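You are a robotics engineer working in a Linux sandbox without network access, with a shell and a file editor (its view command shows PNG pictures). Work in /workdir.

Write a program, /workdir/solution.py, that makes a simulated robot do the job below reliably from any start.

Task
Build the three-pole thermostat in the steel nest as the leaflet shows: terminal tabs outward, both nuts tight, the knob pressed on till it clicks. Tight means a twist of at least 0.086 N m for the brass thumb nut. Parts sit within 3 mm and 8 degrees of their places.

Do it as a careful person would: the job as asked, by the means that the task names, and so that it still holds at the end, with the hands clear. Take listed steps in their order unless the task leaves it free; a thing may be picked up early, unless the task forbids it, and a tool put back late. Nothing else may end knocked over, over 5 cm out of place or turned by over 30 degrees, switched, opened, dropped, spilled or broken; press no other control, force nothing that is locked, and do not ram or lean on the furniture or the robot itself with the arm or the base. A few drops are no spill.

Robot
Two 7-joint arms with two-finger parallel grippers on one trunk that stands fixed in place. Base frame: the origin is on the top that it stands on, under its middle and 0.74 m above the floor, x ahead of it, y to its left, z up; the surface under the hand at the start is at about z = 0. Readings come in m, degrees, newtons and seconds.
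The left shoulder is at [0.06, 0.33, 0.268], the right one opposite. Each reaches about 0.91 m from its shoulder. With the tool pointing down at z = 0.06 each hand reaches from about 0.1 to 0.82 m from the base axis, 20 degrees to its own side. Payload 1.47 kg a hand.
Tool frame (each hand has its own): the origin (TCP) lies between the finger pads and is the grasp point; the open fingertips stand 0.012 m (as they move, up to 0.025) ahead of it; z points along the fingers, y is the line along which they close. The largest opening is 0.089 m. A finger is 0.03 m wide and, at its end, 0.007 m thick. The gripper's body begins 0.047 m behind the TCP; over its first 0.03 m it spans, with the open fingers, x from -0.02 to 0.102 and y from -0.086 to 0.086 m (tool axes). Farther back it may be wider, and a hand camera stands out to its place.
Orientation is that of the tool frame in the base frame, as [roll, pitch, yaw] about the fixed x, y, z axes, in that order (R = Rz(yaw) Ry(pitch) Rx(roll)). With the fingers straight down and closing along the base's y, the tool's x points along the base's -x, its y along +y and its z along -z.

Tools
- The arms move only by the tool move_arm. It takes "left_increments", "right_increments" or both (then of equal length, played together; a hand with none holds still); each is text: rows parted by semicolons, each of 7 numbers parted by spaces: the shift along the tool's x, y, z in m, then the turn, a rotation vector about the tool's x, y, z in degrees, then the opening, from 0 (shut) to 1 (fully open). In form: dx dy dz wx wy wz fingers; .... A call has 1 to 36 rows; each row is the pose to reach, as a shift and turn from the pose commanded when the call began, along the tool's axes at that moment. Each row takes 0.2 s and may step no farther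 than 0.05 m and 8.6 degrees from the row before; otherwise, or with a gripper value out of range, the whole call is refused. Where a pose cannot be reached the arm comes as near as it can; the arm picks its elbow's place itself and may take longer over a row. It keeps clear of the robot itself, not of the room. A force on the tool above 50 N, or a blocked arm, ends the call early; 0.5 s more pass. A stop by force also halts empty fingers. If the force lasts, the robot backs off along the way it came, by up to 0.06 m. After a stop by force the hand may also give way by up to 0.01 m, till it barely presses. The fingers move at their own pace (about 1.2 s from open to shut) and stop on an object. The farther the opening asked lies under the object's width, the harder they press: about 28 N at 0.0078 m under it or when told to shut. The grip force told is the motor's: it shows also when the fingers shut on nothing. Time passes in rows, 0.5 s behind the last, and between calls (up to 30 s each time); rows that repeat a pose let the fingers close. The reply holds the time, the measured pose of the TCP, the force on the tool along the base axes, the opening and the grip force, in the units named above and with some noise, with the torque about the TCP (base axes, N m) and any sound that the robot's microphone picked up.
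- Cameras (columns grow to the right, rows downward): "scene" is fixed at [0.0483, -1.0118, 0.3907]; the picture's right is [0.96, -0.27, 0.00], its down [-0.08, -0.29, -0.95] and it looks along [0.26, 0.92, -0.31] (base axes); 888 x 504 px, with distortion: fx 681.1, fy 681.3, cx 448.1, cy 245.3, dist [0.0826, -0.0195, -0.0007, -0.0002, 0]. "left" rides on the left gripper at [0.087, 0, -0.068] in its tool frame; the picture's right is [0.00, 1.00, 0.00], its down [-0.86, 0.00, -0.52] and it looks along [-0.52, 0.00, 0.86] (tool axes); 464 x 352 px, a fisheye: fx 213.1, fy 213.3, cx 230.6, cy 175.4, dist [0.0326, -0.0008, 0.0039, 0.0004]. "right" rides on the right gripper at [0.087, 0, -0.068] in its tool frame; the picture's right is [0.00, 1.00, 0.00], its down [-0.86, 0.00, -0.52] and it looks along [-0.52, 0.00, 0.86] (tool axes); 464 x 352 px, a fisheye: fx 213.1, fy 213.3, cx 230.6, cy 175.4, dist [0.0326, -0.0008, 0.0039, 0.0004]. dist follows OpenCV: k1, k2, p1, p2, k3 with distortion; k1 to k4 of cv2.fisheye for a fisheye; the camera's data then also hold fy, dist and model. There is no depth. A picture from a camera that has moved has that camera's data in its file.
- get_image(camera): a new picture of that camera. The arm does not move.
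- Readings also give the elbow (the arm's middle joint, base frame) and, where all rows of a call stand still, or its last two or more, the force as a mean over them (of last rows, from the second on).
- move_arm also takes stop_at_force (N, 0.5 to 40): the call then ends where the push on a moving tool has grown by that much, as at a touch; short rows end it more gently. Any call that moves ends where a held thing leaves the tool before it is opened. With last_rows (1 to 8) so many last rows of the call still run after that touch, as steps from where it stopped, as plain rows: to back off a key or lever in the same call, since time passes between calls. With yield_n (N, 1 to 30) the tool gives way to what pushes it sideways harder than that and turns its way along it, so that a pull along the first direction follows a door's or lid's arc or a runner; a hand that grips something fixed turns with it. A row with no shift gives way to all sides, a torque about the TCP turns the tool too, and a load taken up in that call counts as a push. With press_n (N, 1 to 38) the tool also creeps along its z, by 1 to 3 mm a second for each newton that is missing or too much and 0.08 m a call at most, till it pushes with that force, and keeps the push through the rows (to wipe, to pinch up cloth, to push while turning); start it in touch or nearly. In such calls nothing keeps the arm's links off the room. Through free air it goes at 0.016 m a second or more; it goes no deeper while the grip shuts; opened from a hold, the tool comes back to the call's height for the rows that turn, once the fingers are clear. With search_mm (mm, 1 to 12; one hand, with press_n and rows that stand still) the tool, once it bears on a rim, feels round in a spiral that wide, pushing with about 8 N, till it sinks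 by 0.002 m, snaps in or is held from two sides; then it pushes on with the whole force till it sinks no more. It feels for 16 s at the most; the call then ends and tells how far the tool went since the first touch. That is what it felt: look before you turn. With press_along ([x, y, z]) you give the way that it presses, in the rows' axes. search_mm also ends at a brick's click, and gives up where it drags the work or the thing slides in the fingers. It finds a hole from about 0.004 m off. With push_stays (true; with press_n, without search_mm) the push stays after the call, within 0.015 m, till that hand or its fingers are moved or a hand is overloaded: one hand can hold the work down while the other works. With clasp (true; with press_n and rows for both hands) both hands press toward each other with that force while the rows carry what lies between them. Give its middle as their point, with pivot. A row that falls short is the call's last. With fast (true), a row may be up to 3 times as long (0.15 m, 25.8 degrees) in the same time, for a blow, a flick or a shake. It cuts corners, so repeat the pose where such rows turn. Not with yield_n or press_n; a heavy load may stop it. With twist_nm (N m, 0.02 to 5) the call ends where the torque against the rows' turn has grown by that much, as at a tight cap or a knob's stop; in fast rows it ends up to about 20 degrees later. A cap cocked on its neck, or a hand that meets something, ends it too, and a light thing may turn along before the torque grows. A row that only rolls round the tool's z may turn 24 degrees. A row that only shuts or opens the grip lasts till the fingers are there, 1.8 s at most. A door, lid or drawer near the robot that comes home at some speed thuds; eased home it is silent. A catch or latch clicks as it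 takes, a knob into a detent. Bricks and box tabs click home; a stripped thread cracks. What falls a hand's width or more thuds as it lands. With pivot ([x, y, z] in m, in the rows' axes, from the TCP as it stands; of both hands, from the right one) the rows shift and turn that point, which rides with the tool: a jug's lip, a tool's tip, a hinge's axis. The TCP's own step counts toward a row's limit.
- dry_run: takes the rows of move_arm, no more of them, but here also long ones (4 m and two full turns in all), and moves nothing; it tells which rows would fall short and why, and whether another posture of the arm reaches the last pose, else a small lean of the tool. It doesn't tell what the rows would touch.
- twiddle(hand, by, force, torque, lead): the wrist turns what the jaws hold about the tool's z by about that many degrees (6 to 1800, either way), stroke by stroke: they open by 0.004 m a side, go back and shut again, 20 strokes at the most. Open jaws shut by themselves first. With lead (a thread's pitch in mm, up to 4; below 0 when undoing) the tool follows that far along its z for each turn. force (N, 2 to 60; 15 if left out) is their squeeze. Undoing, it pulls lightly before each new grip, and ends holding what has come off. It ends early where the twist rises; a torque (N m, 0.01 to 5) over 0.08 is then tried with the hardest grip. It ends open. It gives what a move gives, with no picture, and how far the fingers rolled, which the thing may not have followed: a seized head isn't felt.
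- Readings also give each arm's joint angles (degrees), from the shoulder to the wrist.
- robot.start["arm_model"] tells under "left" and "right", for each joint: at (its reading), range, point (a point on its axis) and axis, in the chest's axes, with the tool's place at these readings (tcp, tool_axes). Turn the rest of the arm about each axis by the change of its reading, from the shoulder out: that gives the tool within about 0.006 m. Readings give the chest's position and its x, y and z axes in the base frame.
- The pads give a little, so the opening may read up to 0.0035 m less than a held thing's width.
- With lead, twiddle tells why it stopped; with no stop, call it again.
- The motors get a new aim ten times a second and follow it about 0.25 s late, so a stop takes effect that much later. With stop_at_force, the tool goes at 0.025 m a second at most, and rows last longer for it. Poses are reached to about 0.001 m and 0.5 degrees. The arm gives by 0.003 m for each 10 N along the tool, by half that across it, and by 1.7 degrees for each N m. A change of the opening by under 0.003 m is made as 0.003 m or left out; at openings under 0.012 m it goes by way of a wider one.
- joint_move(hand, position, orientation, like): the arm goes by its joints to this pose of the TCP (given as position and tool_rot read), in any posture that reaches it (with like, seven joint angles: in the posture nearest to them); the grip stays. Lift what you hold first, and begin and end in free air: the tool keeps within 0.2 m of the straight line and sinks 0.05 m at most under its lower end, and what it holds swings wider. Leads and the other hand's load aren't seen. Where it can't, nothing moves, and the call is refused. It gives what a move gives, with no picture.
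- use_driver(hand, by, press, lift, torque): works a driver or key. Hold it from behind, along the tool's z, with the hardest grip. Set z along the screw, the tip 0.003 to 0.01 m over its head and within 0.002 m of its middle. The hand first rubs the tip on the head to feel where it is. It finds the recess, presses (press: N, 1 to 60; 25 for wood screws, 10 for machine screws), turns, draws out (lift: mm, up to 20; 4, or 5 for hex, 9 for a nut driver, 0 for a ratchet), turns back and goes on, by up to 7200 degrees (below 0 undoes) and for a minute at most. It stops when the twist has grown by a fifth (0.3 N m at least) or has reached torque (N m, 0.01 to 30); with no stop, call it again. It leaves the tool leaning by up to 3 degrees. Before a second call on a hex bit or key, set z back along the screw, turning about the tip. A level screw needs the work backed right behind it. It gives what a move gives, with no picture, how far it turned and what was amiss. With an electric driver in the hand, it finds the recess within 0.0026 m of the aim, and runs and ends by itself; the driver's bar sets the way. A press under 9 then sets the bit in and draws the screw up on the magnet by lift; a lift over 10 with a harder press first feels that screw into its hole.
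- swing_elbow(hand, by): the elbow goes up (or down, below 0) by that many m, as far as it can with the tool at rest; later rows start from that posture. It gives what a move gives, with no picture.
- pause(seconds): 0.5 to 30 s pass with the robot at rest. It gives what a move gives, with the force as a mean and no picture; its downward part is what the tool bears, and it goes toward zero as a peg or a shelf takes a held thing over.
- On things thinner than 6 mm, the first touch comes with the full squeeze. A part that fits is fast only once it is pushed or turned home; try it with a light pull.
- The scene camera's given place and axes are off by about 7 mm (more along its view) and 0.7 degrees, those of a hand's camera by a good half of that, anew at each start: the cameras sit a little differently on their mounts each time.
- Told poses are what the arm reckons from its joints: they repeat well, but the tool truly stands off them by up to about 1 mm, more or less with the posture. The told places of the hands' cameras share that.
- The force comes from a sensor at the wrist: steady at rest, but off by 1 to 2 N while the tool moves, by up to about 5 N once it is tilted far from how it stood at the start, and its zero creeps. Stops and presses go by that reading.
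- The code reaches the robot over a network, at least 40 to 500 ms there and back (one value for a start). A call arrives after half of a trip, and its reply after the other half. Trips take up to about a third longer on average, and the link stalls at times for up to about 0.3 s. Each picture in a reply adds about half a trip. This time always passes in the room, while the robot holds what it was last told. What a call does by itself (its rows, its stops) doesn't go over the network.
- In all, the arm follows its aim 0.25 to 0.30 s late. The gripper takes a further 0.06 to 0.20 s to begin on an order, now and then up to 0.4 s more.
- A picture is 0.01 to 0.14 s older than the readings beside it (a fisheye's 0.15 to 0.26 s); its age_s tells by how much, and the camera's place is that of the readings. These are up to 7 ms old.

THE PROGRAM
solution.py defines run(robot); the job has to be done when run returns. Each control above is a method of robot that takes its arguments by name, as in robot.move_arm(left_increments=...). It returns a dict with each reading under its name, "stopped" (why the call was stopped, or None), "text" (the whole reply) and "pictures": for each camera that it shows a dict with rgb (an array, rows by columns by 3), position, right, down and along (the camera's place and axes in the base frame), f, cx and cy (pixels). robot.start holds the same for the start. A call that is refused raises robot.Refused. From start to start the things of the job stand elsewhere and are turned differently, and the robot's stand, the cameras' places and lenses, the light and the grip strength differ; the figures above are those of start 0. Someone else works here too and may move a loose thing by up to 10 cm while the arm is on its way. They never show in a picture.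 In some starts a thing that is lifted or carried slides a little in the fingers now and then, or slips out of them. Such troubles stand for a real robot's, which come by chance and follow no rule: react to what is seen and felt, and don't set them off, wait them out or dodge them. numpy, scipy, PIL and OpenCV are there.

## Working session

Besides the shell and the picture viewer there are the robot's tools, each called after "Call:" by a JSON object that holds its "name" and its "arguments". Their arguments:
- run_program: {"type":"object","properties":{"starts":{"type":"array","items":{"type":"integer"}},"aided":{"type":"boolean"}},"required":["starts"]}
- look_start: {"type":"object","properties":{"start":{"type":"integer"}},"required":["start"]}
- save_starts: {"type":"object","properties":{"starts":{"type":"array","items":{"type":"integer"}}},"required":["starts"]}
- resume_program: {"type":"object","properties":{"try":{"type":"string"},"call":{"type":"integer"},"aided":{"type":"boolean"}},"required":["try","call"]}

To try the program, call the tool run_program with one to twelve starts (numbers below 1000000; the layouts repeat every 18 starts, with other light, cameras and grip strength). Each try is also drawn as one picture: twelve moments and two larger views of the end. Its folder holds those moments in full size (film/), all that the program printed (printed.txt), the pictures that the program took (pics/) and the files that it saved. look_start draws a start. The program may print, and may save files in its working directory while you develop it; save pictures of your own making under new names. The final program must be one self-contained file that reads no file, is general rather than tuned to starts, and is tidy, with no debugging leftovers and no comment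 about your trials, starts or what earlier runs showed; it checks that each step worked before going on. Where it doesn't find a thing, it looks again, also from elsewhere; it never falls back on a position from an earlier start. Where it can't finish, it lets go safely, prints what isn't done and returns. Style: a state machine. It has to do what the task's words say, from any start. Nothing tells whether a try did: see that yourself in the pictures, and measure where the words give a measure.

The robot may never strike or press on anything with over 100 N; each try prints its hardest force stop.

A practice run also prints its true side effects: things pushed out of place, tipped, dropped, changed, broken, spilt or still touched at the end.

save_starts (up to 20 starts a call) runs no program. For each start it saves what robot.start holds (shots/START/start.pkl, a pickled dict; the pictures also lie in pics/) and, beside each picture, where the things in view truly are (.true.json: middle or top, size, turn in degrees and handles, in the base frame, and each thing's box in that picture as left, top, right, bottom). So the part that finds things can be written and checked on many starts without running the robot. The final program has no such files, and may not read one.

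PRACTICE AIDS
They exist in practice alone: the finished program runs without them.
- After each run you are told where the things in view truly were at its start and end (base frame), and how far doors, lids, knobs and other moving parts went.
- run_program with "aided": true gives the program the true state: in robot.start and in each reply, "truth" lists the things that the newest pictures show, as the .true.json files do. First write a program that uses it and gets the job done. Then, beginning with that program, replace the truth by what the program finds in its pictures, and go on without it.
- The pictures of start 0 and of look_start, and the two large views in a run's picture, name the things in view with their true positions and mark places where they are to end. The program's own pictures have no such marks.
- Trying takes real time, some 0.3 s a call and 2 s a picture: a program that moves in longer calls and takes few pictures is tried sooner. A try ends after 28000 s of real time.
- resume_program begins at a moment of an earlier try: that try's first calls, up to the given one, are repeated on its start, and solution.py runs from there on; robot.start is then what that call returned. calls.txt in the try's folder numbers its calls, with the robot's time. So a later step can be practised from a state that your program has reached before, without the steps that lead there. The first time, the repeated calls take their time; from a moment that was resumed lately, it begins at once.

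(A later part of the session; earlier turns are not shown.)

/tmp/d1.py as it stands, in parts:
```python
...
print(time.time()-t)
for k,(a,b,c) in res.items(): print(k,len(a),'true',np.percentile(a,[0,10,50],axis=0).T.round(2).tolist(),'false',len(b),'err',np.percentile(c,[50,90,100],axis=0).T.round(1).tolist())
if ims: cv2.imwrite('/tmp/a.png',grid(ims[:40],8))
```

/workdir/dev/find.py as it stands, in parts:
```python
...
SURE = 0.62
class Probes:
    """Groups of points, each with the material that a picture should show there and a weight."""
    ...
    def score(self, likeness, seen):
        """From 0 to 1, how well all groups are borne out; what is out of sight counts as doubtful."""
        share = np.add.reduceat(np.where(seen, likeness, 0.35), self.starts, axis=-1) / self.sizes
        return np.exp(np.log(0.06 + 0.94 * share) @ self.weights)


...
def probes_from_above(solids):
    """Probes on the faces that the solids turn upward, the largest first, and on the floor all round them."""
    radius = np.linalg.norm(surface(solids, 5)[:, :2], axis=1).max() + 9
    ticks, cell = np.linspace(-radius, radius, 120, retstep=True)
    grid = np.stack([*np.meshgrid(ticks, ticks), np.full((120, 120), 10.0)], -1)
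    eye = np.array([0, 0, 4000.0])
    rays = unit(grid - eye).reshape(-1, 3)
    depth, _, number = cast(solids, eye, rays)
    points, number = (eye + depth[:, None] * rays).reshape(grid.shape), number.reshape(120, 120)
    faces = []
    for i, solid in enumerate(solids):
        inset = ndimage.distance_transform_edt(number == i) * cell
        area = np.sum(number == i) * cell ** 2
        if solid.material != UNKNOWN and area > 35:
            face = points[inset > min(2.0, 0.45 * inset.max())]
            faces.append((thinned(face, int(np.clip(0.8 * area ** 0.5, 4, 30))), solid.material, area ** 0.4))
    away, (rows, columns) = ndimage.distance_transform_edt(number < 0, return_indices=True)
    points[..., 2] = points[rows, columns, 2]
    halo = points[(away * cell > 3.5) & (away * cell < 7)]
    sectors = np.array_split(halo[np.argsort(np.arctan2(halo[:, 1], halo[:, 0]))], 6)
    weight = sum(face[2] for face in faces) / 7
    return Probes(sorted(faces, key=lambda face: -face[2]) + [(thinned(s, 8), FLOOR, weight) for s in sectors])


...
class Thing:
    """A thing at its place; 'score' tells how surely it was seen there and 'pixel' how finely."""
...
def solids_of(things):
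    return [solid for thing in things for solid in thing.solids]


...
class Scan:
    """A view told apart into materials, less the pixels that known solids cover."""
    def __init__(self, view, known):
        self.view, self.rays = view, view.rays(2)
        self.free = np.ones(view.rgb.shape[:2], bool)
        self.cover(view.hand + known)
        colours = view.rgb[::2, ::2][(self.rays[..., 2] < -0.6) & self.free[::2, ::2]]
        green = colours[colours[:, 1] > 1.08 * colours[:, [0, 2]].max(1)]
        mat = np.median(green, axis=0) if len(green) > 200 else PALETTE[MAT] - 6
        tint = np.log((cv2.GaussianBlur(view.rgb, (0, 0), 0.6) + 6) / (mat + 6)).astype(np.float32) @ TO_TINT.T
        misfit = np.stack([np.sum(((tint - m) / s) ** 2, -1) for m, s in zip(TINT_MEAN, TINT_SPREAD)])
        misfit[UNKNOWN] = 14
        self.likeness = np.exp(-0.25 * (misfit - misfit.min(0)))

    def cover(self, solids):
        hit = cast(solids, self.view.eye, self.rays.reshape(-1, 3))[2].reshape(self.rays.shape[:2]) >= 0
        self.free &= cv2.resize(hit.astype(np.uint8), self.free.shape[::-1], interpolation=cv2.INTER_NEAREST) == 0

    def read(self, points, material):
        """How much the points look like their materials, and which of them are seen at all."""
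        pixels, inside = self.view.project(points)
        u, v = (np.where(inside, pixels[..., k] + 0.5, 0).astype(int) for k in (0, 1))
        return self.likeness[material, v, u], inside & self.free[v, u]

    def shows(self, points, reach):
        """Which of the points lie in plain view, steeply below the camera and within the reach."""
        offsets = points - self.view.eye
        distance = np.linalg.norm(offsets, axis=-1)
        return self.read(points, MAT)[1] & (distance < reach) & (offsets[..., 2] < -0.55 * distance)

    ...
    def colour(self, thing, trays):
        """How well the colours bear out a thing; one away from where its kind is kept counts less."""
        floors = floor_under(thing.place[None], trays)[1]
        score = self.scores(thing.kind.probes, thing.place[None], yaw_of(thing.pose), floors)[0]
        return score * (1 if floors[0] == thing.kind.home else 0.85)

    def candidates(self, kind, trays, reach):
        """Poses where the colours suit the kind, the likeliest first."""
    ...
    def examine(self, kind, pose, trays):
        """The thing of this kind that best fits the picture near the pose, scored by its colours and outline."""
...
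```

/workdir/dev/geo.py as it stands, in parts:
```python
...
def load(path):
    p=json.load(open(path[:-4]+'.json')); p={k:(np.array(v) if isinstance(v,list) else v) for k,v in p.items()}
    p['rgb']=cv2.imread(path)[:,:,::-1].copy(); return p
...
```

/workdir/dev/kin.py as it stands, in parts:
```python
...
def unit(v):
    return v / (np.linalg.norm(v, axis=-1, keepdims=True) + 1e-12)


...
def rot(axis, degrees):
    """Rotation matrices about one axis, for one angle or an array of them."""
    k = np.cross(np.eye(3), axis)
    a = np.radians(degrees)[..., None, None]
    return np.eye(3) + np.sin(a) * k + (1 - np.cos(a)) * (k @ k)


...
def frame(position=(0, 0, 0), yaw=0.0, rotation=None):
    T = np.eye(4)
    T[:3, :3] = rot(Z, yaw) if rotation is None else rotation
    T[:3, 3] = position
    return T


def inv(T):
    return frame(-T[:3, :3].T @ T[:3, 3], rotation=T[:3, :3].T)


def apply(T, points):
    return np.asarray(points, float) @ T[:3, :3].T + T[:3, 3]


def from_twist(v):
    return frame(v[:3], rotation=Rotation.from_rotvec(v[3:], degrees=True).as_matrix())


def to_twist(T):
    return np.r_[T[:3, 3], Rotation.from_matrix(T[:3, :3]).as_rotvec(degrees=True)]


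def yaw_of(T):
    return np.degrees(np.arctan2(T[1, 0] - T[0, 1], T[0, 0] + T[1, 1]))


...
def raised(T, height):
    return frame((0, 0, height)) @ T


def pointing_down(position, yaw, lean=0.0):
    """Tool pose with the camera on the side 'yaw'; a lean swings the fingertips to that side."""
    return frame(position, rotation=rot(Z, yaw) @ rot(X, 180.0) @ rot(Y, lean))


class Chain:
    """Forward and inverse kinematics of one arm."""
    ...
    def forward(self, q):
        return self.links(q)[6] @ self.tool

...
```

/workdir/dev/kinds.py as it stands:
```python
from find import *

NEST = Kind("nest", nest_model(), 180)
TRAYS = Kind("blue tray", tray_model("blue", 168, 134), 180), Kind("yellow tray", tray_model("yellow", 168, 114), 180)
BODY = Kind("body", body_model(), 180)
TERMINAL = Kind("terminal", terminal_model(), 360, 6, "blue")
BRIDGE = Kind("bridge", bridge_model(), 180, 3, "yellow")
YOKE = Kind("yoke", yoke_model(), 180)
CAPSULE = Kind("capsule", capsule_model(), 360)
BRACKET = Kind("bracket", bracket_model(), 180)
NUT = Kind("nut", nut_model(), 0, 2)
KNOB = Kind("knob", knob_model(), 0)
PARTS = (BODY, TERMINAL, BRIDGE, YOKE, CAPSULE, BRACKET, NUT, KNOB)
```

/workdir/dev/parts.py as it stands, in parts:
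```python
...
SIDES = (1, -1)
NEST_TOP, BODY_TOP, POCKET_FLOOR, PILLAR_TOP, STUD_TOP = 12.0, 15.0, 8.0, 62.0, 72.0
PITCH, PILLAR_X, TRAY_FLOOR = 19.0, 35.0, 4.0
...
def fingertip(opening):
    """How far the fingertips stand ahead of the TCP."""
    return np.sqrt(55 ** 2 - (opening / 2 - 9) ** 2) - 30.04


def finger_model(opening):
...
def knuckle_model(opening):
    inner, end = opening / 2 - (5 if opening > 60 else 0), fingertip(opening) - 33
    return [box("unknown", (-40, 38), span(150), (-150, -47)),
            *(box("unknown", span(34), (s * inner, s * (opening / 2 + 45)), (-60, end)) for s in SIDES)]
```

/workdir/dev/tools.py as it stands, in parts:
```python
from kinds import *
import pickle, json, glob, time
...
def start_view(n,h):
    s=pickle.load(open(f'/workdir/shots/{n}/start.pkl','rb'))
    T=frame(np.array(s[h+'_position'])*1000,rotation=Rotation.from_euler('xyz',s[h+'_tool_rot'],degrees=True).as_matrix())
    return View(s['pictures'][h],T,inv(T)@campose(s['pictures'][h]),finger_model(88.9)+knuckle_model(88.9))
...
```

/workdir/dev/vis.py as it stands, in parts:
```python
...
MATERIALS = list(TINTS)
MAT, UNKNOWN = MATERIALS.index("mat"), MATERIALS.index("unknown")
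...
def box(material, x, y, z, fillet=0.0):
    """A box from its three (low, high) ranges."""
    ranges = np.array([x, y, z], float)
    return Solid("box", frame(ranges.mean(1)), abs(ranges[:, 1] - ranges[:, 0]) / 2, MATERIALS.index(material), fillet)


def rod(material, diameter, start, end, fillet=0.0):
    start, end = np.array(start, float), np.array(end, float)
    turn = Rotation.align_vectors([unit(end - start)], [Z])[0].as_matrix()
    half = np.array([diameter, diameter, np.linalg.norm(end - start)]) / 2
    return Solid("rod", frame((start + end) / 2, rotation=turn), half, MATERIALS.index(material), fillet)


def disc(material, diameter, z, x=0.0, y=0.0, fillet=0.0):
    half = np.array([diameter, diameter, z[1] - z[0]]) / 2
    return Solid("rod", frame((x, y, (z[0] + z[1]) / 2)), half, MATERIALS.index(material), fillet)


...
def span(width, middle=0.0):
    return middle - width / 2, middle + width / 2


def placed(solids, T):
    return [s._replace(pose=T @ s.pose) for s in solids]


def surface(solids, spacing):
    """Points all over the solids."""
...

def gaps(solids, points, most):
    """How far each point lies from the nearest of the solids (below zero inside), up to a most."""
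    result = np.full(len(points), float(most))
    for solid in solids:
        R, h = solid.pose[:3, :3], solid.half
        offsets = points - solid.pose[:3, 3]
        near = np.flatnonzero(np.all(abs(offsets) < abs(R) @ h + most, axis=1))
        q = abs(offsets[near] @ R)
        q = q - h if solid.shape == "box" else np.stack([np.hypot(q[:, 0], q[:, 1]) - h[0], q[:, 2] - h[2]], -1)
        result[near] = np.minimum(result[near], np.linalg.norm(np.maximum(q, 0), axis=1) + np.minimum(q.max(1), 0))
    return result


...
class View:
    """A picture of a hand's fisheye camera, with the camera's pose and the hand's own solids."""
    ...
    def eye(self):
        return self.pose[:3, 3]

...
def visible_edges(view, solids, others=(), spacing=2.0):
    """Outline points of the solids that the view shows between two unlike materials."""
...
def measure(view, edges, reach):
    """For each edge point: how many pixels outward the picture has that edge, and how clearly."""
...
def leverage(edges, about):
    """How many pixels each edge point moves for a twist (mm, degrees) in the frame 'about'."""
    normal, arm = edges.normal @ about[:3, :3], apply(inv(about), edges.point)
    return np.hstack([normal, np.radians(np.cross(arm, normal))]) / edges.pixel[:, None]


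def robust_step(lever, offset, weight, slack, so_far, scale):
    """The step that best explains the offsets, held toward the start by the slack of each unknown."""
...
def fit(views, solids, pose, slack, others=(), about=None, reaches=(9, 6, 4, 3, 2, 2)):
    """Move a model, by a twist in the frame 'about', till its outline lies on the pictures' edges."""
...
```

View /tmp/a.png

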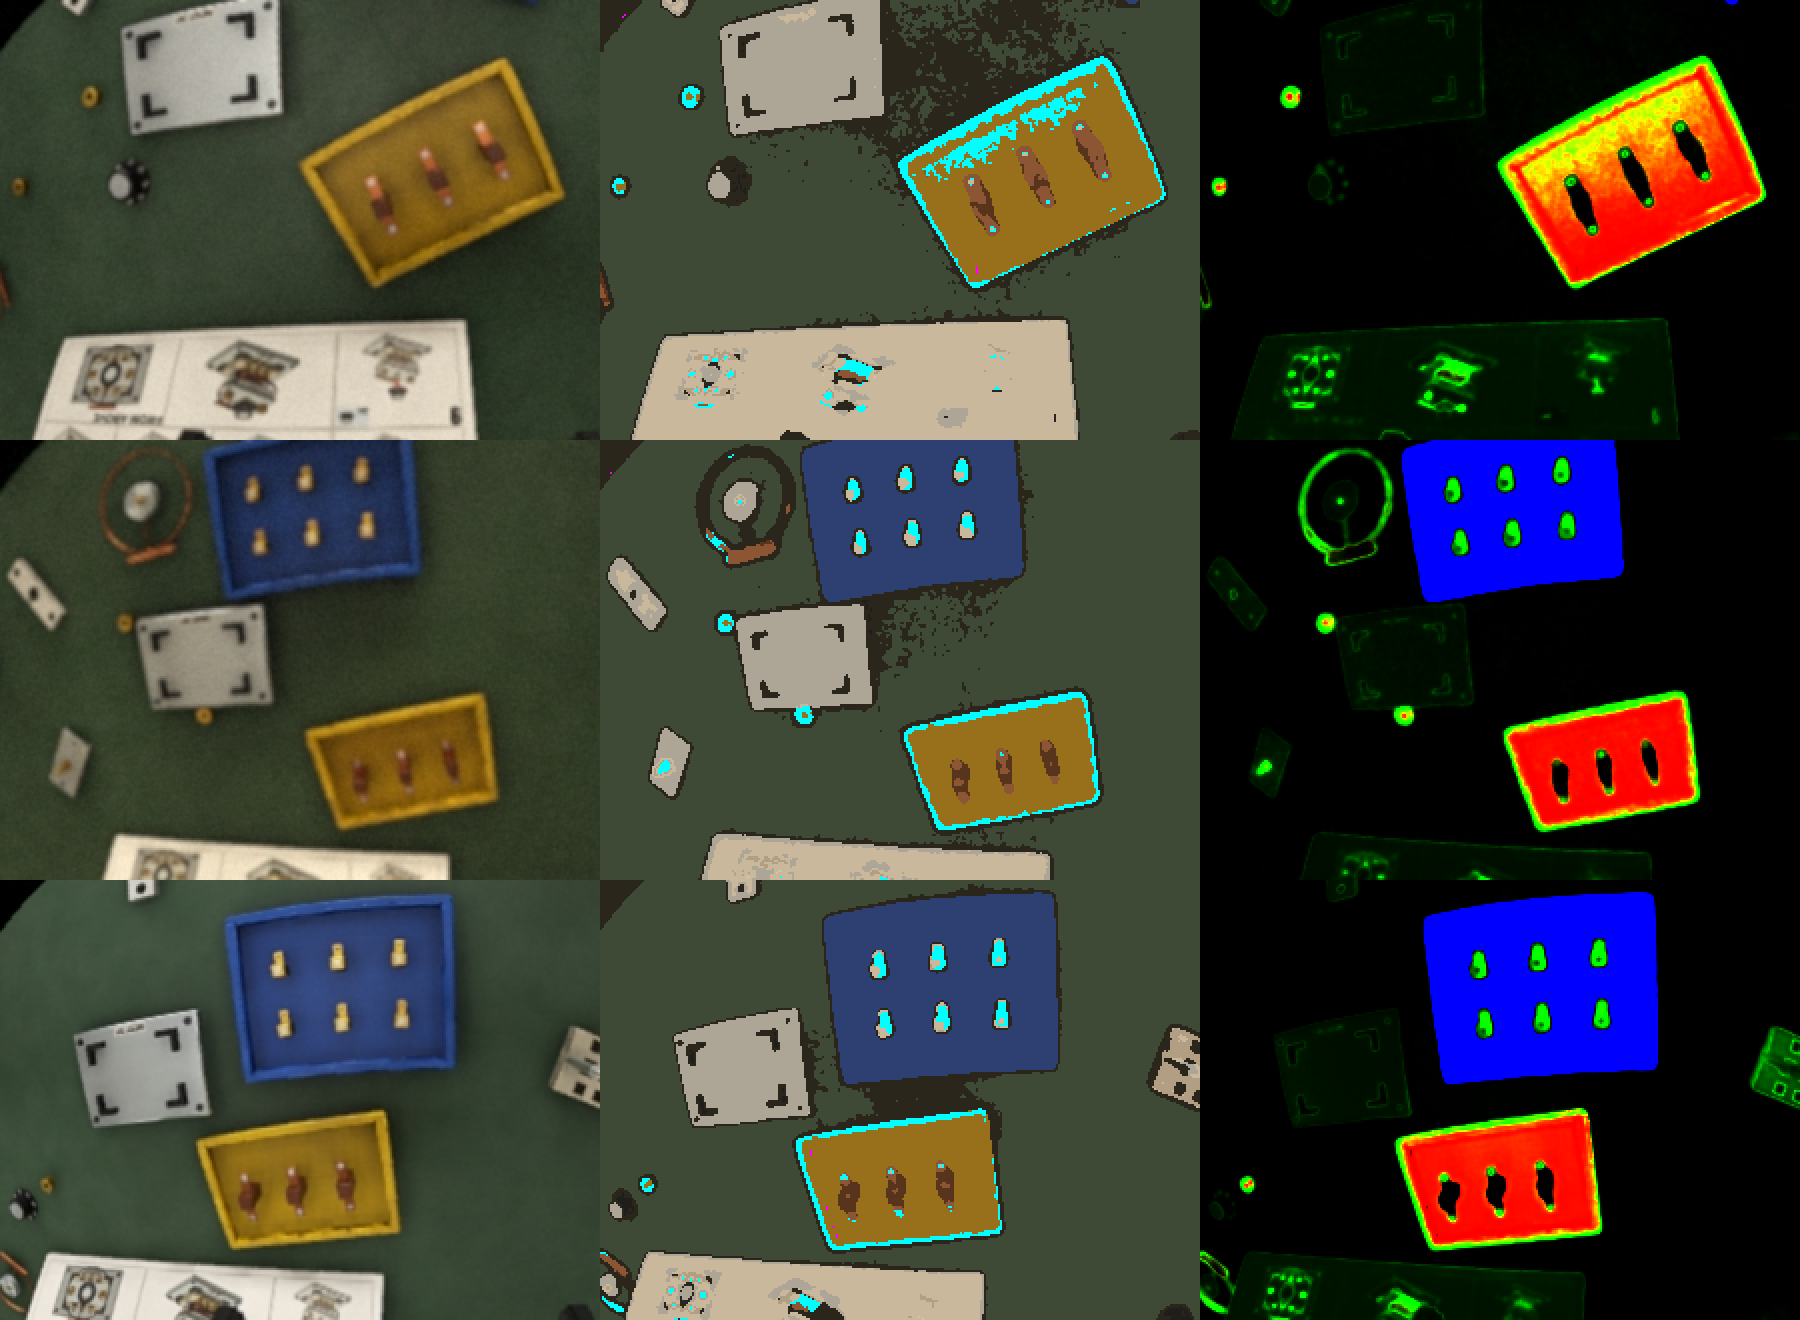

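```bash
cd /workdir/dev; python - <<'EOF'
s=open('find.py').read()
s=s.replace("(away * cell > 3.5) & (away * cell < 7)","(away * cell > 4.5) & (away * cell < 8.5)").replace(".max() + 9",".max() + 10")
s=s.replace("        self.likeness = np.exp(-0.25 * (misfit - misfit.min(0)))","        self.likeness = np.array([(a + cv2.dilate(a, np.ones((3, 3)))) / 2 for a in np.exp(-0.25 * (misfit - misfit.min(0)))])")
open('find.py','w').write(s)
EOF
sed -i "s/^for k,(a,b,c) in res.items(): print(k,len(a),'true',np.percentile(a,/for k,(a,b,c) in res.items(): print(k,len(a),'miss',sum(x==0 for x in a),'true',np.percentile([x for x in a if x] or [0],/" /tmp/d1.py
python /tmp/d1.py | sed 's/np.float64//g' > /tmp/o1; tail -11 /tmp/o1
sed -i 's|(a + cv2.dilate(a, np.ones((3, 3)))) / 2|cv2.dilate(a, np.ones((3, 3)))|' find.py;  python /tmp/d1.py | sed 's/np.float64//g' > /tmp/o2; tail -11 /tmp/o2
```

```text
52.98761034011841
blue tray 0 miss 0 true [0.0, 0.0, 0.0] false 0 err [[10.3, 17.8, 18.6], [74.2, 88.2, 89.9]]
yellow tray 1 miss 1 true [0.0, 0.0, 0.0] false 0 err [[4.2, 10.1, 15.6], [77.2, 86.1, 89.2]]
body 10 miss 0 true [0.9, 0.91, 0.94] false 0 err [[3.7, 6.8, 18.7], [0.4, 1.0, 3.8]]
terminal 79 miss 15 true [0.7, 0.73, 0.86] false 28 err [[6.2, 12.7, 17.0], [33.5, 168.9, 175.5]]
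bridge 63 miss 4 true [0.64, 0.83, 0.93] false 3 err [[5.2, 9.0, 17.7], [2.0, 18.4, 77.1]]
yoke 9 miss 0 true [0.89, 0.94, 0.97] false 1 err [[4.9, 8.5, 10.2], [0.4, 0.8, 1.2]]
capsule 15 miss 0 true [0.66, 0.75, 0.79] false 0 err [[5.5, 8.9, 12.6], [0.5, 1.9, 2.1]]
bracket 17 miss 0 true [0.91, 0.95, 0.99] false 0 err [[5.3, 9.3, 11.6], [0.3, 0.7, 0.8]]
nut 31 miss 4 true [0.89, 0.91, 0.94] false 5 err [[6.1, 10.4, 13.3], [0.0, 0.0, 0.0]]
knob 16 miss 0 true [0.68, 0.7, 0.77] false 0 err [[4.5, 8.6, 14.9], [0.0, 0.0, 0.0]]
67.7423210144043
blue tray 0 miss 0 true [0.0, 0.0, 0.0] false 0 err [[10.3, 17.8, 18.6], [74.1, 88.2, 89.9]]
yellow tray 0 miss 0 true [0.0, 0.0, 0.0] false 0 err [[4.2, 10.1, 15.6], [77.3, 85.6, 89.2]]
body 10 miss 0 true [0.92, 0.93, 0.95] false 0 err [[3.7, 6.8, 19.5], [0.4, 1.0, 4.1]]
terminal 79 miss 13 true [0.66, 0.75, 0.85] false 31 err [[7.0, 13.0, 17.2], [92.8, 172.0, 179.6]]
bridge 63 miss 3 true [0.7, 0.86, 0.94] false 5 err [[4.7, 8.6, 17.1], [2.5, 12.5, 53.5]]
yoke 9 miss 0 true [0.89, 0.95, 0.97] false 3 err [[4.9, 8.5, 10.2], [0.4, 0.8, 1.2]]
capsule 15 miss 0 true [0.68, 0.79, 0.81] false 0 err [[5.3, 8.9, 11.4], [0.6, 2.0, 4.6]]
bracket 17 miss 0 true [0.92, 0.96, 0.99] false 1 err [[5.3, 9.3, 11.6], [0.3, 0.7, 0.8]]
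nut 31 miss 7 true [0.87, 0.91, 0.95] false 9 err [[6.7, 10.7, 16.6], [0.0, 0.0, 0.0]]
knob 16 miss 0 true [0.71, 0.73, 0.8] false 1 err [[4.5, 8.3, 14.9], [0.0, 0.0, 0.0]]
```

```bash
cd /workdir/dev; python - <<'EOF'
s=open('find.py').read()
s=s.replace("        self.likeness = np.array([cv2.dilate(a, np.ones((3, 3))) for a in np.exp(-0.25 * (misfit - misfit.min(0)))])",
"""        likeness = np.exp(-0.25 * (misfit - misfit.min(0)))
        self.likeness = np.array([(layer + cv2.dilate(layer, np.ones((3, 3)))) / 2 for layer in likeness])""")
open('find.py','w').write(s)
s=open('parts.py').read()
s+='''

def hand_volume(opening):
    """The room that the gripper and its camera take up, in the tool's frame."""
    end, y, reach = fingertip(opening) - 1, opening / 2, max(opening / 2 + 42, 58)
    layers = ((16.5, 7.2, 0), (8.8, 14, 8.6), (12, 24, 22), (17.5, reach - y, 33))
    fingers = [box("finger", span(2 * x), (s * y, s * (y + thick)), (-48, end - back))
               for x, thick, back in layers for s in SIDES]
    return fingers + [box("finger", span(40), span(2 * reach), (-77, -47)), box("finger", (20, 104), span(36), (-125, -47)),
                      box("finger", span(80), span(124), (-150, -77)), disc("finger", 96, (-250, -150))]


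def stand_model(shoulders):
    """The camera mast between the arms, and the arms' columns."""
    solids = [disc("unknown", 96, (0, 50)), box("unknown", (-110, 58), span(64), (60, 115)),
              rod("unknown", 46, (0, 0, 100), (-130, 0, 800))]
    for x, y, z in shoulders:
        solids += [disc("unknown", 130, (0, 12), x, y), disc("unknown", 108, (12, 170), x, y),
                   disc("unknown", 160, (170, z + 60), x, y)]
    return solids


def leaflet_model():
    """The leaning leaflet and its foot; the origin is the middle of its lower edge."""
    sheet = placed([box("paper", span(420), (0, 300), (-4, 0))], frame(rotation=rot(X, 55.0)))
    return sheet + [box("unknown", span(420), (3, 190), (0, 4)), box("unknown", span(200), (150, 175), (0, 230))]


def board_model():
    """The board behind the leaflet, in the nest's frame."""
    return [box("unknown", span(1400), (430, 445), (0, 440))]
'''
open('parts.py','w').write(s)
s=open('vis.py').read()
s=s.replace('''def gaps(solids''','''def lowest(solids):
    return min(s.pose[2, 3] - abs(s.pose[2, :3]) @ s.half for s in solids)


def gaps(solids''')
open('vis.py','w').write(s)
EOF
cat > arm.py <<'EOF'
from kinds import *

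FULL_OPENING = 88.9


class Trouble(Exception):
    """Something did not go as planned."""


class Link:
    """The robot, its newest readings and what it has heard."""

    def __init__(self, robot):
        self.robot, self.latest, self.sounds = robot, robot.start, []

    def call(self, control, **arguments):
        """Use one of the robot's controls; returns why it was stopped, or None."""
        try:
            self.latest = getattr(self.robot, control)(**arguments)
        except self.robot.Refused as refusal:
            raise Trouble(f"{control} was refused: {refusal}") from None
        self.sounds += [line for line in self.latest["text"].splitlines() if line.startswith("heard")]
        log_call(self, control, arguments)  #dev
        return self.latest["stopped"]


def apart(a, b):
    """The distance and the angle between two poses."""
    twist = to_twist(inv(a) @ b)
    return np.linalg.norm(twist[:3]), np.linalg.norm(twist[3:])


def line(start, end, step=35.0):
    """Evenly spaced poses that lead from the start to the end."""
    distance, angle = apart(start, end)
    count, twist = int(max(distance / step, angle / 7)) + 1, to_twist(inv(start) @ end)
    return [start @ from_twist(twist * k / count) for k in range(1, count + 1)]


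class Arm:
    """One arm with its gripper and camera. 'load' is the thing it holds, posed in the tool's frame."""

    def __init__(self, link, name):
        start = link.robot.start
        self.link, self.name, self.first_picture = link, name, start["pictures"][name]
        self.chain = Chain(start["arm_model"][name], np.array(start["chest position"]) * 1000)
        u, _, vt = np.linalg.svd(np.array([self.first_picture[axis] for axis in ("right", "down", "along")]).T)
        self.mount = inv(self.pose) @ frame(np.array(self.first_picture["position"]) * 1000, rotation=u @ vt)
        self.aim, self.opening, self.load, self.parked = self.pose, FULL_OPENING, None, False

    def reading(self, key):
        return np.array(self.link.latest[f"{self.name}_{key}"], float)

    @property
    def pose(self):
        turn = Rotation.from_euler("xyz", self.reading("tool_rot"), degrees=True)
        return frame(self.reading("position") * 1000, rotation=turn.as_matrix())

    @property
    def joints(self):
        return self.reading("joint angles")

    @property
    def width(self):
        return float(self.reading("gripper_width")) * 1000

    @property
    def force(self):
        return self.reading("wrist_force")

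    def limbs(self, joints):
        """The upper arm, the forearm and the wrist as solids."""
        links, points = self.chain.links(joints), self.chain.points
        elbow, wrist, flange = (apply(links[j], points[j]) for j in (3, 4, 6))
        shoulder = points[0] + 170 * unit(elbow - points[0])
        return [rod("unknown", 130, shoulder, elbow + 60 * unit(elbow - shoulder)),
                rod("unknown", 140, elbow, wrist + 45 * unit(wrist - elbow)), rod("unknown", 130, wrist, flange)]

    def solids(self):
        return self.limbs(self.joints) + placed(hand_volume(self.width), self.pose)

    def follow(self, poses, **options):
        """Play the poses as rows; returns why the motion was stopped, or None."""
        for first in range(0, len(poses), 22):
            rows, before = poses[first:first + 22], self.aim
            numbers = [[*(to_twist(inv(before) @ T) / (1000, 1000, 1000, 1, 1, 1)), self.opening / FULL_OPENING]
                       for T in rows]
            text = ";".join(" ".join(f"{value:.5f}" for value in row) for row in numbers)
            stopped = self.link.call("move_arm", **{f"{self.name}_increments": text}, **options)
            if stopped or "press_n" in options:
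                self.aim = self.pose
                return stopped
            self.aim = rows[-1]
            if apart(before, self.aim)[0] > 3:
                self.track()
        return None

    def track(self):
        """Rows count from the commanded pose, which is not told: keep the idea of it near the readings."""
        distance, angle = apart(self.aim, self.pose)
        gain = 0.3 if distance < 2.2 and angle < 1.5 else 1.0
        self.aim = self.aim @ from_twist(gain * to_twist(inv(self.aim) @ self.pose))

    def move(self, poses):
        """Play the poses through free air and come to rest."""
        stopped = self.follow(poses + poses[-1:] * 2)
        if stopped:
            raise Trouble(stopped)

    def go(self, target):
        self.move(line(self.aim, target))

    def feel(self, target, force, step=1.5):
        """Move slowly to the target, or till the push has grown by the force; tells whether it touched."""
        return self.follow(line(self.aim, target, step) + [target], stop_at_force=force) is not None

    def grip(self, opening):
        self.opening = float(np.clip(opening, 0, FULL_OPENING))
        self.follow([self.aim] * 3)

    def use(self, control, **arguments):
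        """Use a control that leaves the hand at a pose of its own choosing."""
        stopped = self.link.call(control, hand=self.name, **arguments)
        self.aim = self.pose
        return stopped

    def swing(self, target, posture):
        angles = Rotation.from_matrix(target[:3, :3]).as_euler("xyz", degrees=True)
        stopped = self.use("joint_move", position=(target[:3, 3] / 1000).tolist(), orientation=angles.tolist(),
                           like=posture.tolist())
        if stopped:
            raise Trouble(stopped)
        self.aim = target
        self.track()

    def view_of(self, picture):
        return View(picture, self.pose, self.mount, finger_model(self.width) + knuckle_model(self.width))

    def look(self):
        return self.view_of(self.link.robot.get_image(camera=self.name)["pictures"][self.name])

    def calibrate(self, background):
        """Find how the camera sits on its mount from the fingers' outline at three openings."""
        views, twist = [], np.zeros(6)
        for opening in (FULL_OPENING, 56, 24):
            self.grip(opening)
            views.append((self.look(), self.width))
            keep(views[-1][0], "cal")  #dev
        for reach in (14, 10, 7, 5, 4, 3, 2, 2):
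            levers, measures = [], []
            for view, width in views:
                view.pose, view.hand = view.tool @ self.mount @ from_twist(twist), placed(knuckle_model(width), view.tool)
                edges = visible_edges(view, placed(finger_model(width), view.tool), background)
                measures.append(measure(view, edges, reach))
                levers.append(-leverage(edges, view.pose))
            offset, weight = np.hstack(measures)
            twist += robust_step(np.vstack(levers), offset, weight, (4, 4, 4, 0.3, 0.3, 0.3), twist, 0.25 * reach)
        log("cal", self.name, twist, np.mean((abs(offset) < 1) & (weight > 0.1)), len(offset))  #dev
        if np.mean((abs(offset) < 1) & (weight > 0.1)) < 0.7:
            raise Trouble(f"the {self.name} camera does not show the fingers clearly")
        self.mount = self.mount @ from_twist(twist)
EOF
cat > space.py <<'EOF'
from arm import *

ROLLS = np.arange(-170.0, 171.0)
FIXTURE_MARGIN, PATH_MARGIN, ROOMY = 14.0, 7.0, 12.0
LEVELS = (52, 100, 135, 200, 280)


def posture_cost(q):
    """How awkward each posture is: a swung elbow, a twisted forearm, a joint near its end."""
    beyond = np.stack([abs(q[:, 0]) - 100, q[:, 3] - 155, 55 - q[:, 3], abs(q[:, 6]) - 135])
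    return 0.3 * (abs(q[:, 2]) + abs(q[:, 4])) + np.maximum(beyond, 0).sum(0)


class Space:
    """What one arm has to keep clear of: the things closely, the fixtures and the other arm with a margin."""

    def __init__(self, arm, things, fixtures):
        self.arm, self.fixtures, self.known = arm, fixtures, {}
        self.things = np.concatenate([np.zeros((0, 3))] + [thing.cloud for thing in things])

    def gap(self, solids):
        """The room between the solids and all obstacles."""
        reach = np.array([abs(s.pose[:3, :3]) @ s.half for s in solids])
        middles = np.array([s.pose[:3, 3] for s in solids])
        low, high = (middles - reach).min(0) - 30, (middles + reach).max(0) + 30
        result = ROOMY
        for points, margin in ((self.things, 0.0), (self.fixtures, FIXTURE_MARGIN)):
            near = points[np.all((points > low) & (points < high), axis=1)]
            result = min(result, gaps(solids, near, ROOMY + margin).min(initial=99) - margin)
        return result

    def posture(self, tool):
        """The easiest joint angles for the tool's pose that keep the limbs clear, with their cost."""
        q = self.arm.chain.postures(tool, ROLLS)
        q = q[(abs(q[:, 2]) < 100) & (abs(q[:, 4]) < 110) & (q[:, 3] > 36) & (q[:, 3] < 172) & (abs(q[:, 6]) < 160)]
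        for _ in range(6):
            if not len(q):
                break
            costs = posture_cost(q)
            best = q[np.argmin(costs)]
            if self.gap(self.arm.limbs(best)) > 0:
                return best, costs.min()
            q = q[abs(q - best).max(1) > 14]
        return None, np.inf

    def cost(self, tool, opening, rise):
        """How awkward it is to work at this pose and to come down to it from a height; infinite if impossible."""
        key = (tool.round(2).tobytes(), opening, rise)
        if key not in self.known:
            hand = placed(hand_volume(opening), tool)
            joints, cost = self.posture(tool)
            room = self.gap(hand) if np.isfinite(cost) and lowest(hand[2:]) > 4 else -1
            if room < 0.3 or self.posture(raised(tool, rise))[0] is None:
                cost = np.inf
            self.known[key] = cost + 2.5 * (ROOMY - room), joints
        return self.known[key]

    def sweep(self, start, end):
        """Tool poses on the way from one posture to another, close enough for rows, and their postures."""
        poses = self.arm.chain.forward(np.linspace(start, end, 9))
        count = max(len(line(a, b, 8.0)) for a, b in zip(poses, poses[1:]))
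        turn = max(apart(a, b)[1] for a, b in zip(poses, poses[1:]))
        joints = np.linspace(start, end, int(max(2.0 * count, 8 * turn / 6.5)) + 2)
        return self.arm.chain.forward(joints), joints

    def is_free(self, postures, hand, margin):
        """Whether the hand and the limbs stay clear, and above the loose things, all along the postures."""
        rooms, heights = [], []
        for start, end in zip(postures, postures[1:]):
            for tool, joints in zip(*self.sweep(start, end)):
                solids = placed(hand, tool)
                rooms.append(self.gap(solids + self.arm.limbs(joints)))
                heights.append(lowest(solids))
        hemmed_in = min(rooms[0], rooms[-1]) < margin and min(heights[0], heights[-1]) > LEVELS[2] - 8
        return min(heights) > LEVELS[0] - 10 and min(rooms) >= (min(rooms[0], rooms[-1]) - 2 if hemmed_in else margin)

    def routes(self, goal, hand, least):
        """Lists of tool poses from straight above the hand to straight above the goal, the lowest first."""
        shoulder = self.arm.chain.shoulder
        for drawn_in in (False, True):
            for level in (level for level in LEVELS if level >= least):
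                ends = [raised(T, max(0, level - lowest(placed(hand, T)))) for T in (self.arm.aim, goal)]
                hubs = [pointing_down(shoulder * (1, 1, 0) + 370 * unit((T[:3, 3] - shoulder) * (1, 1, 0)) + 300 * Z,
                                      yaw_of(T @ frame(rotation=rot(X, 180.0)))) for T in ends]
                yield [ends[0], *(hubs if drawn_in else []), ends[1]]

    def travel(self, goal, opening, least=0):
        """Take the hand up, across and down to the goal, with the fingers at the opening when it is there."""
        arm = self.arm
        hand = hand_volume(max(opening, arm.width)) + (arm.load.solids if arm.load else [])
        for route in self.routes(goal, hand, least):
            postures = [self.posture(T)[0] for T in route]
            if apart(route[0], arm.aim)[0] < 1:
                postures[0] = arm.joints
            if all(q is not None for q in postures) and self.is_free(postures, hand, PATH_MARGIN):
                break
        else:
            raise Trouble(f"no free way for the {arm.name} hand")
        log("route", arm.name, *[T[:3, 3].round() for T in route], postures[-1].round())  #dev
        arm.parked = False
        if apart(route[0], arm.aim)[0] >= 1:
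            arm.go(route[0])
        arm.opening = opening
        poses = [T for a, b in zip(postures, postures[1:]) for T in self.sweep(a, b)[0][1:]]
        poses[-1] = route[-1]
        arm.move([T for a, b in zip([arm.aim] + poses, poses) for T in line(a, b, 48.0)])
        if apart(arm.pose, route[-1])[0] > 4 or abs(arm.joints - postures[-1]).max() > 30:
            log("posture off by", (arm.joints - postures[-1]).round(), apart(arm.pose, route[-1]))  #dev
            if self.is_free([arm.joints, postures[-1]], hand, ROOMY):
                arm.swing(route[-1], postures[-1])
        if apart(arm.aim, goal)[0] > 1.5:
            arm.go(goal)
        distance, angle = apart(arm.pose, goal)
        if distance > 4 or angle > 3:
            raise Trouble(f"the {arm.name} hand does not get there")
EOF
cat > steps.py <<'EOF'
from space import *

Grip = namedtuple("Grip", "yaws width tip x shift", defaults=(0.0, 0.0))
Grip.__doc__ = "The fingers close along y, turned by a yaw, 'tip' above the foot; the pads stand aside by the shift."
ACROSS, ALONG, ALL_ROUND = (0, 180), (90, 270), tuple(range(0, 360, 15))

Step = namedtuple("Step", "name kind base seat entry grip release short", defaults=(0.0,))
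Step.__doc__ = """One part to fit. Its seat is given in the frame of the base, the part that takes it. The last
'entry' millimetres of its way down are guided, and the fingers may have to let go 'short' of the seat."""

SPARE_GRIPS = {
    BODY: [Grip(ALONG, 82, 4), *(Grip(ALL_ROUND, 8.5, 32, PILLAR_X * side) for side in SIDES)],
    TERMINAL: [Grip(ACROSS, 10, 10), Grip(ALONG, 10, 6)],
    BRIDGE: [Grip(ACROSS, 14, 23), Grip(ALONG, 12, 16)],
    YOKE: [Grip(ACROSS, 24, 2, shift=10 * side) for side in SIDES],
    CAPSULE: [Grip(ALL_ROUND, 32.4, 8.5)],
    BRACKET: [Grip(ALL_ROUND, 6, 16)],
    NUT: [], KNOB: [],
}


def leaflet_steps():
    steps = [Step("switch body", BODY, NEST, frame((0, 0, NEST_TOP)), 7, Grip(ACROSS, 54, 6), 10)]
    for x, y in product((-1, 1, 0), SIDES):
        grip = Grip(ACROSS, 10, 10, shift=7 * x * y) if x else Grip(ACROSS, 10, 12.5)
        seat = frame((PITCH * x, PITCH * y, POCKET_FLOOR), 90 + 90 * y)
        steps.append(Step(f"terminal {len(steps)}", TERMINAL, BODY, seat, 7, grip, 3.5, 0 if x else 4.5))
    for number, x in enumerate((0, 1, -1), 1):
        seat = frame((PITCH * x, 0, POCKET_FLOOR))
        steps.append(Step(f"bridge {number}", BRIDGE, BODY, seat, 7, Grip(ACROSS, 14, 23, shift=5 * x), 3.5))
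    steps += [Step("yoke", YOKE, BODY, frame((0, 0, 39)), 33, Grip(ACROSS, 24, 2), 8),
              Step("capsule", CAPSULE, YOKE, frame((0, 0, 5)), 4, Grip(ACROSS, 32.4, 8.5), 6),
              Step("bracket", BRACKET, BODY, frame((0, 0, 56)), 10, Grip(ACROSS, 40, 2), 8)]
    for number, x in enumerate(SIDES, 1):
        steps.append(Step(f"nut {number}", NUT, BRACKET, frame((PILLAR_X * x, 0, 8)), 8, Grip(ALL_ROUND, 16, 2.5), 8, 4.9))
    return steps + [Step("knob", KNOB, BRACKET, frame((0, 0, 19.7)), 12, Grip(ALL_ROUND, 28, 6), 10, 1.8)]


def tool_for(grip, yaw, lean=0.0):
    """The tool's pose in the part's frame. A leaning finger takes the part with its lower corner."""
    tip = pointing_down((grip.x + grip.shift, 0, grip.tip + 5.5 * abs(np.sin(np.radians(lean)))), yaw, lean)
    return tip @ frame((11 * np.sign(lean), 0, -fingertip(grip.width)))


STEPS = leaflet_steps()
EOF
cat > bench.py <<'EOF'
from steps import *

Plan = namedtuple("Plan", "cost arm thing grip hold opening goal to_seat")
Plan.__doc__ = "How a thing is taken ('hold' is the tool's pose in its frame) and the pose that it is brought to."


def leaflet_probes():
    """The leaflet's lower margin and the mat before it and beside its corners."""
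    slope, x = np.array([0, np.cos(np.radians(55)), np.sin(np.radians(55))]), np.linspace(-1, 1, 24)
    groups = [(np.outer(200 * x, X) + 9 * slope, MATERIALS.index("paper"), 1), (np.outer(200 * x, X) - 9 * Y, MAT, 1)]
    for side in SIDES:
        groups += [(np.outer(201 * side + 3 * x, X) + np.outer(12 + 6 * x, slope), MATERIALS.index("paper"), 0.4),
                   (np.outer(221 * side + 4 * x, X) + np.outer(-1 + 0 * x, Y), MAT, 0.4)]
    return Probes(groups)


def find_nest(views):
    found = []
    for view in views:
        scan = Scan(view, [])
        found += [scan.examine(NEST, pose, []) for pose in scan.candidates(NEST, [], 800)]
    return max((thing for thing in found if thing.score > SURE), key=lambda thing: thing.score, default=None)


def find_leaflet(views, nest):
    """The nest's pose with its y toward the leaflet, and the leaflet's pose; None if that is not seen."""
    probes, scans, best = leaflet_probes(), [Scan(view, []) for view in views], (0.7, None)
    places = np.array(list(product(np.arange(-180, 181, 6), np.arange(140, 301, 5), [0])), float)
    for half_turn, yaw in product((0, 180), (-5, -2.5, 0, 2.5, 5)):
        turned = nest.pose @ frame(yaw=half_turn)
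        points = apply(turned, places[:, None] + probes.points @ rot(Z, yaw).T)
        likeness, seen = np.stack([scan.read(points, probes.material) for scan in scans], axis=1)
        scores = probes.score((likeness * seen).sum(0) / np.maximum(seen.sum(0), 1), seen.any(0))
        if scores.max() > best[0]:
            best = scores.max(), (turned, turned @ frame(places[np.argmax(scores)], yaw))
    log("leaflet", best[0], best[1] and to_twist(inv(best[1][0]) @ best[1][1]))  #dev
    return best[1]


class Bench:
    """What is known of the bench: the furniture, the assembly so far and the loose things."""

    def __init__(self, arms):
        self.arms, self.assembly, self.loose = arms, [], []
        self.furniture, self.furniture_cloud = [], np.zeros((0, 3))
        self.furnish(stand_model([arm.chain.shoulder for arm in arms]))
        self.spots = self.unseen = np.zeros((0, 3))
        self.shunned = []

    def furnish(self, solids):
        self.furniture += solids
        self.furniture_cloud = surface(self.furniture, 18.0)

    def lay_out(self, nest_pose, leaflet_pose):
        """Take in where the nest and the furniture stand, and list the spots where a part might lie."""
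        self.assembly = [Thing(NEST, nest_pose)]
        self.furnish(placed(leaflet_model(), leaflet_pose) + placed(board_model(), nest_pose))
        spots = apply(nest_pose, list(product(np.arange(-600, 601, 40), np.arange(-400, 401, 40), [8])))
        reach = np.min([np.linalg.norm((spots - arm.chain.shoulder)[:, :2], axis=1) for arm in self.arms], axis=0)
        free = gaps(self.furniture + self.nest.solids, spots, 30) > 14
        self.spots = self.unseen = spots[free & (reach < 880) & (spots[:, 0] > -30)]

    @property
    def nest(self):
        return self.assembly[0]

    @property
    def trays(self):
        return [thing for thing in self.loose if thing.kind in TRAYS]

    def fitted(self, kind):
        return [thing for thing in self.assembly if thing.kind is kind]

    def other(self, arm):
        return self.arms[1 - self.arms.index(arm)]

    def space(self, arm, without=None, alone=False):
        things = [thing for thing in self.assembly + self.loose if thing is not without]
        other = surface([] if alone else self.other(arm).solids(), 25.0)
        return Space(arm, things, np.concatenate([self.furniture_cloud, other]))

    def take_in(self, arm, view):
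        """Bring the list of loose things up to date with a view; returns those that it shows."""
        held = placed(arm.load.solids, view.tool) if arm.load else []
        scan = Scan(view, self.furniture + solids_of(self.assembly) + self.other(arm).solids() + held)
        reach = min(500.0, 2.0 * view.eye[2])
        self.unseen = self.unseen[~np.all([scan.shows(self.unseen + 22 * offset, reach - 30)
                                           for offset in (X, Y, -X, -Y)], axis=0)]
        shown = self.merge(scan, TRAYS, [], reach)
        scan.cover([solid for tray in self.trays for solid in tray.solids[1:]])
        wanted = [kind for kind in PARTS if len(self.fitted(kind)) < kind.count]
        self.loose = [thing for thing in self.loose if thing.kind in TRAYS or thing.kind in wanted]
        return shown + self.merge(scan, wanted, self.trays, reach)

    def merge(self, scan, kinds, trays, reach):
        """Drop the things that the scan belies and add those that it shows anew or more finely."""
        old = {thing: scan.colour(thing, trays) for thing in self.loose if thing.kind in kinds}
        belied = [thing for thing, colour in old.items() if colour < 0.33 and scan.shows(thing.cloud, reach).mean() > 0.7]
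        self.loose = [thing for thing in self.loose if thing not in belied]
        found = scan.things(kinds, trays, reach)
        for new in found:
            rivals = [thing for thing in self.loose if thing in old and (thing.kind is new.kind and new.kind in TRAYS or
                      gaps(thing.solids, new.cloud, 5).min() < 1)]
            if all(new.pixel < 1.3 * thing.pixel and new.score > thing.score - 0.2 or old[thing] < 0.45 for thing in rivals):
                self.loose = [thing for thing in self.loose if thing not in rivals] + [new]
        return [thing for thing in found if thing in self.loose]

    def is_shunned(self, arm, tool):
        """Whether the arm has already failed at this pose."""
        return any(arm is other and apart(tool, pose)[0] < 25 and apart(tool, pose)[1] < 12 for other, pose in self.shunned)

    def effort(self, arm, tool, joints):
        """The cost of getting an arm from where it is to a posture."""
        change = np.linalg.norm(tool[:2, 3] - arm.pose[:2, 3]) / 30 + apart(tool, arm.pose)[1] / 12
        return min(change, 15) + abs(joints[6] - arm.joints[6]) / 30 + 12 * arm.parked

    def viewpoint(self, spot, height, turn=0.0):
        """An arm and a pose from which it sees the spot well, or None."""
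        for leans in ((0,), (25, -20), (45,)):
            options = []
            for arm in self.arms:
                space = self.space(arm, alone=True)
                for yaw, lean in product(np.arange(0, 360, 30.0) + turn, leans):
                    tool = pointing_down(spot, yaw, lean) @ frame((0, 0, -height))
                    cost, joints = space.cost(tool, FULL_OPENING, 0)
                    if np.isfinite(cost) and not self.is_shunned(arm, tool):
                        options.append((cost + self.effort(arm, tool, joints), arm, tool))
            if options:
                return min(options, key=lambda option: option[0])[1:]
        return None

    def picks(self, thing, grips, leans):
        """All ways to take the thing, as plans that lack their goal."""
        for arm in self.arms:
            space = self.space(arm, without=thing, alone=True)
            for grip, lean in product(grips, leans):
                for yaw, (slack, extra) in product(grip.yaws, ((14, 0), (7, 15))):
                    hold, opening = tool_for(grip, yaw, lean), min(grip.width + slack, FULL_OPENING)
                    tool = thing.pose @ hold
                    if self.is_shunned(arm, tool) or lean and gaps(placed(hand_volume(opening), hold), thing.kind.cloud, 5).min() < 0.3:
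                        continue
                    cost, joints = space.cost(tool, opening, 70)
                    if np.isfinite(cost):
                        cost += extra + abs(lean) + self.effort(arm, tool, joints)
                        yield Plan(cost, arm, thing, grip, hold, opening, None, False), joints, space

    def plan_to_seat(self, step, thing):
        """The easiest way to take the thing and seat it in the same grip, or None."""
        seat, plans = self.fitted(step.base)[0].pose @ step.seat, []
        for turn in range(0, 360, step.kind.period or 90):
            grip = step.grip._replace(shift=step.grip.shift * np.cos(np.radians(turn)))
            for plan, joints, space in self.picks(thing, [grip], (0,)):
                goal = seat @ frame(yaw=turn) if step.kind.period else seat @ pointing_down(Z * 0, turn) @ inv(plan.hold)
                goal[:3, 3] = seat[:3, 3]
                cost, end = space.cost(raised(goal @ plan.hold, step.short + 1), grip.width + step.release, 80)
                if np.isfinite(cost):
                    cost += plan.cost + abs(end[6] - joints[6]) / 12 + 20 * (turn % 180 > 0)
                    plans.append(plan._replace(cost=cost, goal=goal, to_seat=True))
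        return min(plans, key=lambda plan: plan.cost, default=None)

    def plan_to_shift(self, step, thing):
        """The easiest way to take the thing anyhow and put it where it can be taken properly, or None."""
        for leans in ((0,), (15, 30, -15), (45, -25)):
            picks = [plan for plan, _, _ in self.picks(thing, [step.grip], leans)]
            picks += [plan._replace(cost=plan.cost + 25) for plan, _, _ in self.picks(thing, SPARE_GRIPS[thing.kind], leans)]
            for plan in sorted(picks, key=lambda plan: plan.cost)[:4]:
                goal = self.free_place(step, plan)
                if goal is not None:
                    return plan._replace(goal=goal)
        return None

    def free_place(self, step, plan):
        """A pose on the bare mat where the plan's grip can put its thing and a grip for the seat can take it."""
        kind, space = plan.thing.kind, self.space(plan.arm, without=plan.thing, alone=True)
        spots = np.array([spot for spot in self.spots if not (self.unseen == spot).all(1).any()]) * (1, 1, 0)
        obstacles = np.concatenate([space.things, space.fixtures[space.fixtures[:, 2] < 250]])
        room = KDTree(obstacles[:, :2]).query(spots[:, :2])[0] - kind.radius
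        costs = np.linalg.norm(spots - plan.thing.place, axis=1) + np.linalg.norm(spots - self.nest.place, axis=1)
        costs += 3 * abs(np.linalg.norm((spots - plan.arm.chain.shoulder)[:, :2], axis=1) - 450) - 8 * np.minimum(room, 60)
        for spot in spots[np.argsort(np.where(room > 25, costs, np.inf))[:min(8, np.sum(room > 25))]]:
            for turn in (0, 45, -45, 90, -90, 180):
                goal = frame(spot, yaw_of(plan.thing.pose) + turn)
                if space.cost(goal @ plan.hold, plan.opening, 70)[0] < 60:
                    loose, self.loose = self.loose, [thing for thing in self.loose if thing is not plan.thing]
                    onward, self.loose = self.plan_to_seat(step, Thing(kind, goal)), loose
                    if onward:
                        return goal
        return None
EOF
sed -i 's/^from steps import \*/from steps import *\nfrom scipy.spatial import KDTree/' bench.py
cat > devlog.py <<'EOF'
from kin import *
import pickle, time, builtins
np.set_printoptions(precision=2,suppress=True,linewidth=220,legacy='1.25')
DEV=dict(count=0,calls=0,time=0.0,file=None,t0=time.time())
def log(*a):
    if DEV['file'] is None: return
    print('%4d %6.1f'%(DEV['calls'],DEV['time']),*['%.2f'%x if isinstance(x,float) else x for x in a],file=DEV['file'],flush=True)
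def log_call(link,control,args):
    r=link.latest; DEV['calls']+=1; DEV['time']=r['time']
    h=args.get('hand') or ('left' if 'left_increments' in args else 'right')
    extra=[l[:150] for l in r['text'].split('\n') if l and not l.startswith(('left_','right_','chest','time','truth','left joints','right joints','stops so far'))]
    opt={k:v for k,v in args.items() if not k.endswith('increments') and k not in('hand','position','orientation','like')}
    if extra or opt: log('      ~',control,opt,'z %.1f'%(r[h+'_position'][2]*1000),'F',r[h+'_wrist_force'],'w %.1f'%(r[h+'_gripper_width']*1000),extra)
def keep(view,name,**extra):
    if DEV['file'] is None: return
    DEV['count']+=1; DEV['calls']+=1
    d=dict(view.__dict__); d['rgb']=view.rgb.astype(np.uint8); d['hand']=[tuple(s) for s in view.hand]; d.update(extra); d['truth']=DEV.get('truth')
    pickle.dump(d,open('%03d_%s.pkl'%(DEV['count'],name),'wb')); log('      picture %03d_%s'%(DEV['count'],name))
EOF
sed -i 's/^from kinds import \*/from kinds import *\nfrom devlog import */' arm.py
cat > /tmp/p1.py <<'EOF'
import sys; sys.path.insert(0,'/workdir/dev')
from tools import *
from bench import *
out={}
for n in range(18):
    t=time.time(); views=[start_view(n,h) for h in ('left','right')]
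    nest=find_nest(views); t1=time.time(); DEV['file']=sys.stdout; print(n,'%.2f'%nest.score,end=' '); r=find_leaflet(views,nest)
    out[n]=r
print(t1-t,time.time()-t1)
pickle.dump(out,open('/workdir/dev/furn.pkl','wb'))
EOF
python /tmp/p1.py
```

```text
0 0.93    0    0.0 leaflet 0.95 [  6.  220.   -0.   -0.    0.    2.5]
1 0.91    0    0.0 leaflet 0.75 [ -0. 220.   0.   0.  -0.  -5.]
2 0.89    0    0.0 leaflet 0.89 [-30.  220.    0.   -0.    0.   -2.5]
3 0.98    0    0.0 leaflet 0.83 [-72. 245.  -0.   0.   0.   0.]
4 0.90    0    0.0 leaflet 0.86 [ 18. 215.  -0.   0.   0.   0.]
5 0.86    0    0.0 leaflet 0.79 [120. 175.  -0.   0.   0.   0.]
6 0.89    0    0.0 leaflet 0.89 [-18. 225.   0.   0.   0.   0.]
7 0.94    0    0.0 leaflet 0.96 [-90. 220.   0.  -0.  -0.  -5.]
8 0.95    0    0.0 leaflet 0.95 [ 48.  220.    0.   -0.    0.   -2.5]
9 0.91    0    0.0 leaflet 0.75 [126.  235.    0.   -0.    0.    2.5]
10 0.96    0    0.0 leaflet 0.95 [114. 235.   0.  -0.  -0.   5.]
11 0.93    0    0.0 leaflet 0.95 [-42.  195.   -0.    0.   -0.   -2.5]
12 0.92    0    0.0 leaflet 0.97 [-84. 245.  -0.   0.   0.   0.]
13 0.96    0    0.0 leaflet 0.79 [ 18. 195.   0.   0.   0.   0.]
14 0.78    0    0.0 leaflet 0.94 [ 30. 210.   0.   0.  -0.  -5.]
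15 0.90    0    0.0 leaflet 0.95 [-60.  205.   -0.   -0.    0.    2.5]
16 0.95    0    0.0 leaflet 0.95 [  0.  205.   -0.   -0.   -0.   -2.5]
17 0.90    0    0.0 leaflet 0.88 [ 54. 240.   0.   0.  -0.  -5.]
1.0240604877471924 0.6700637340545654
```

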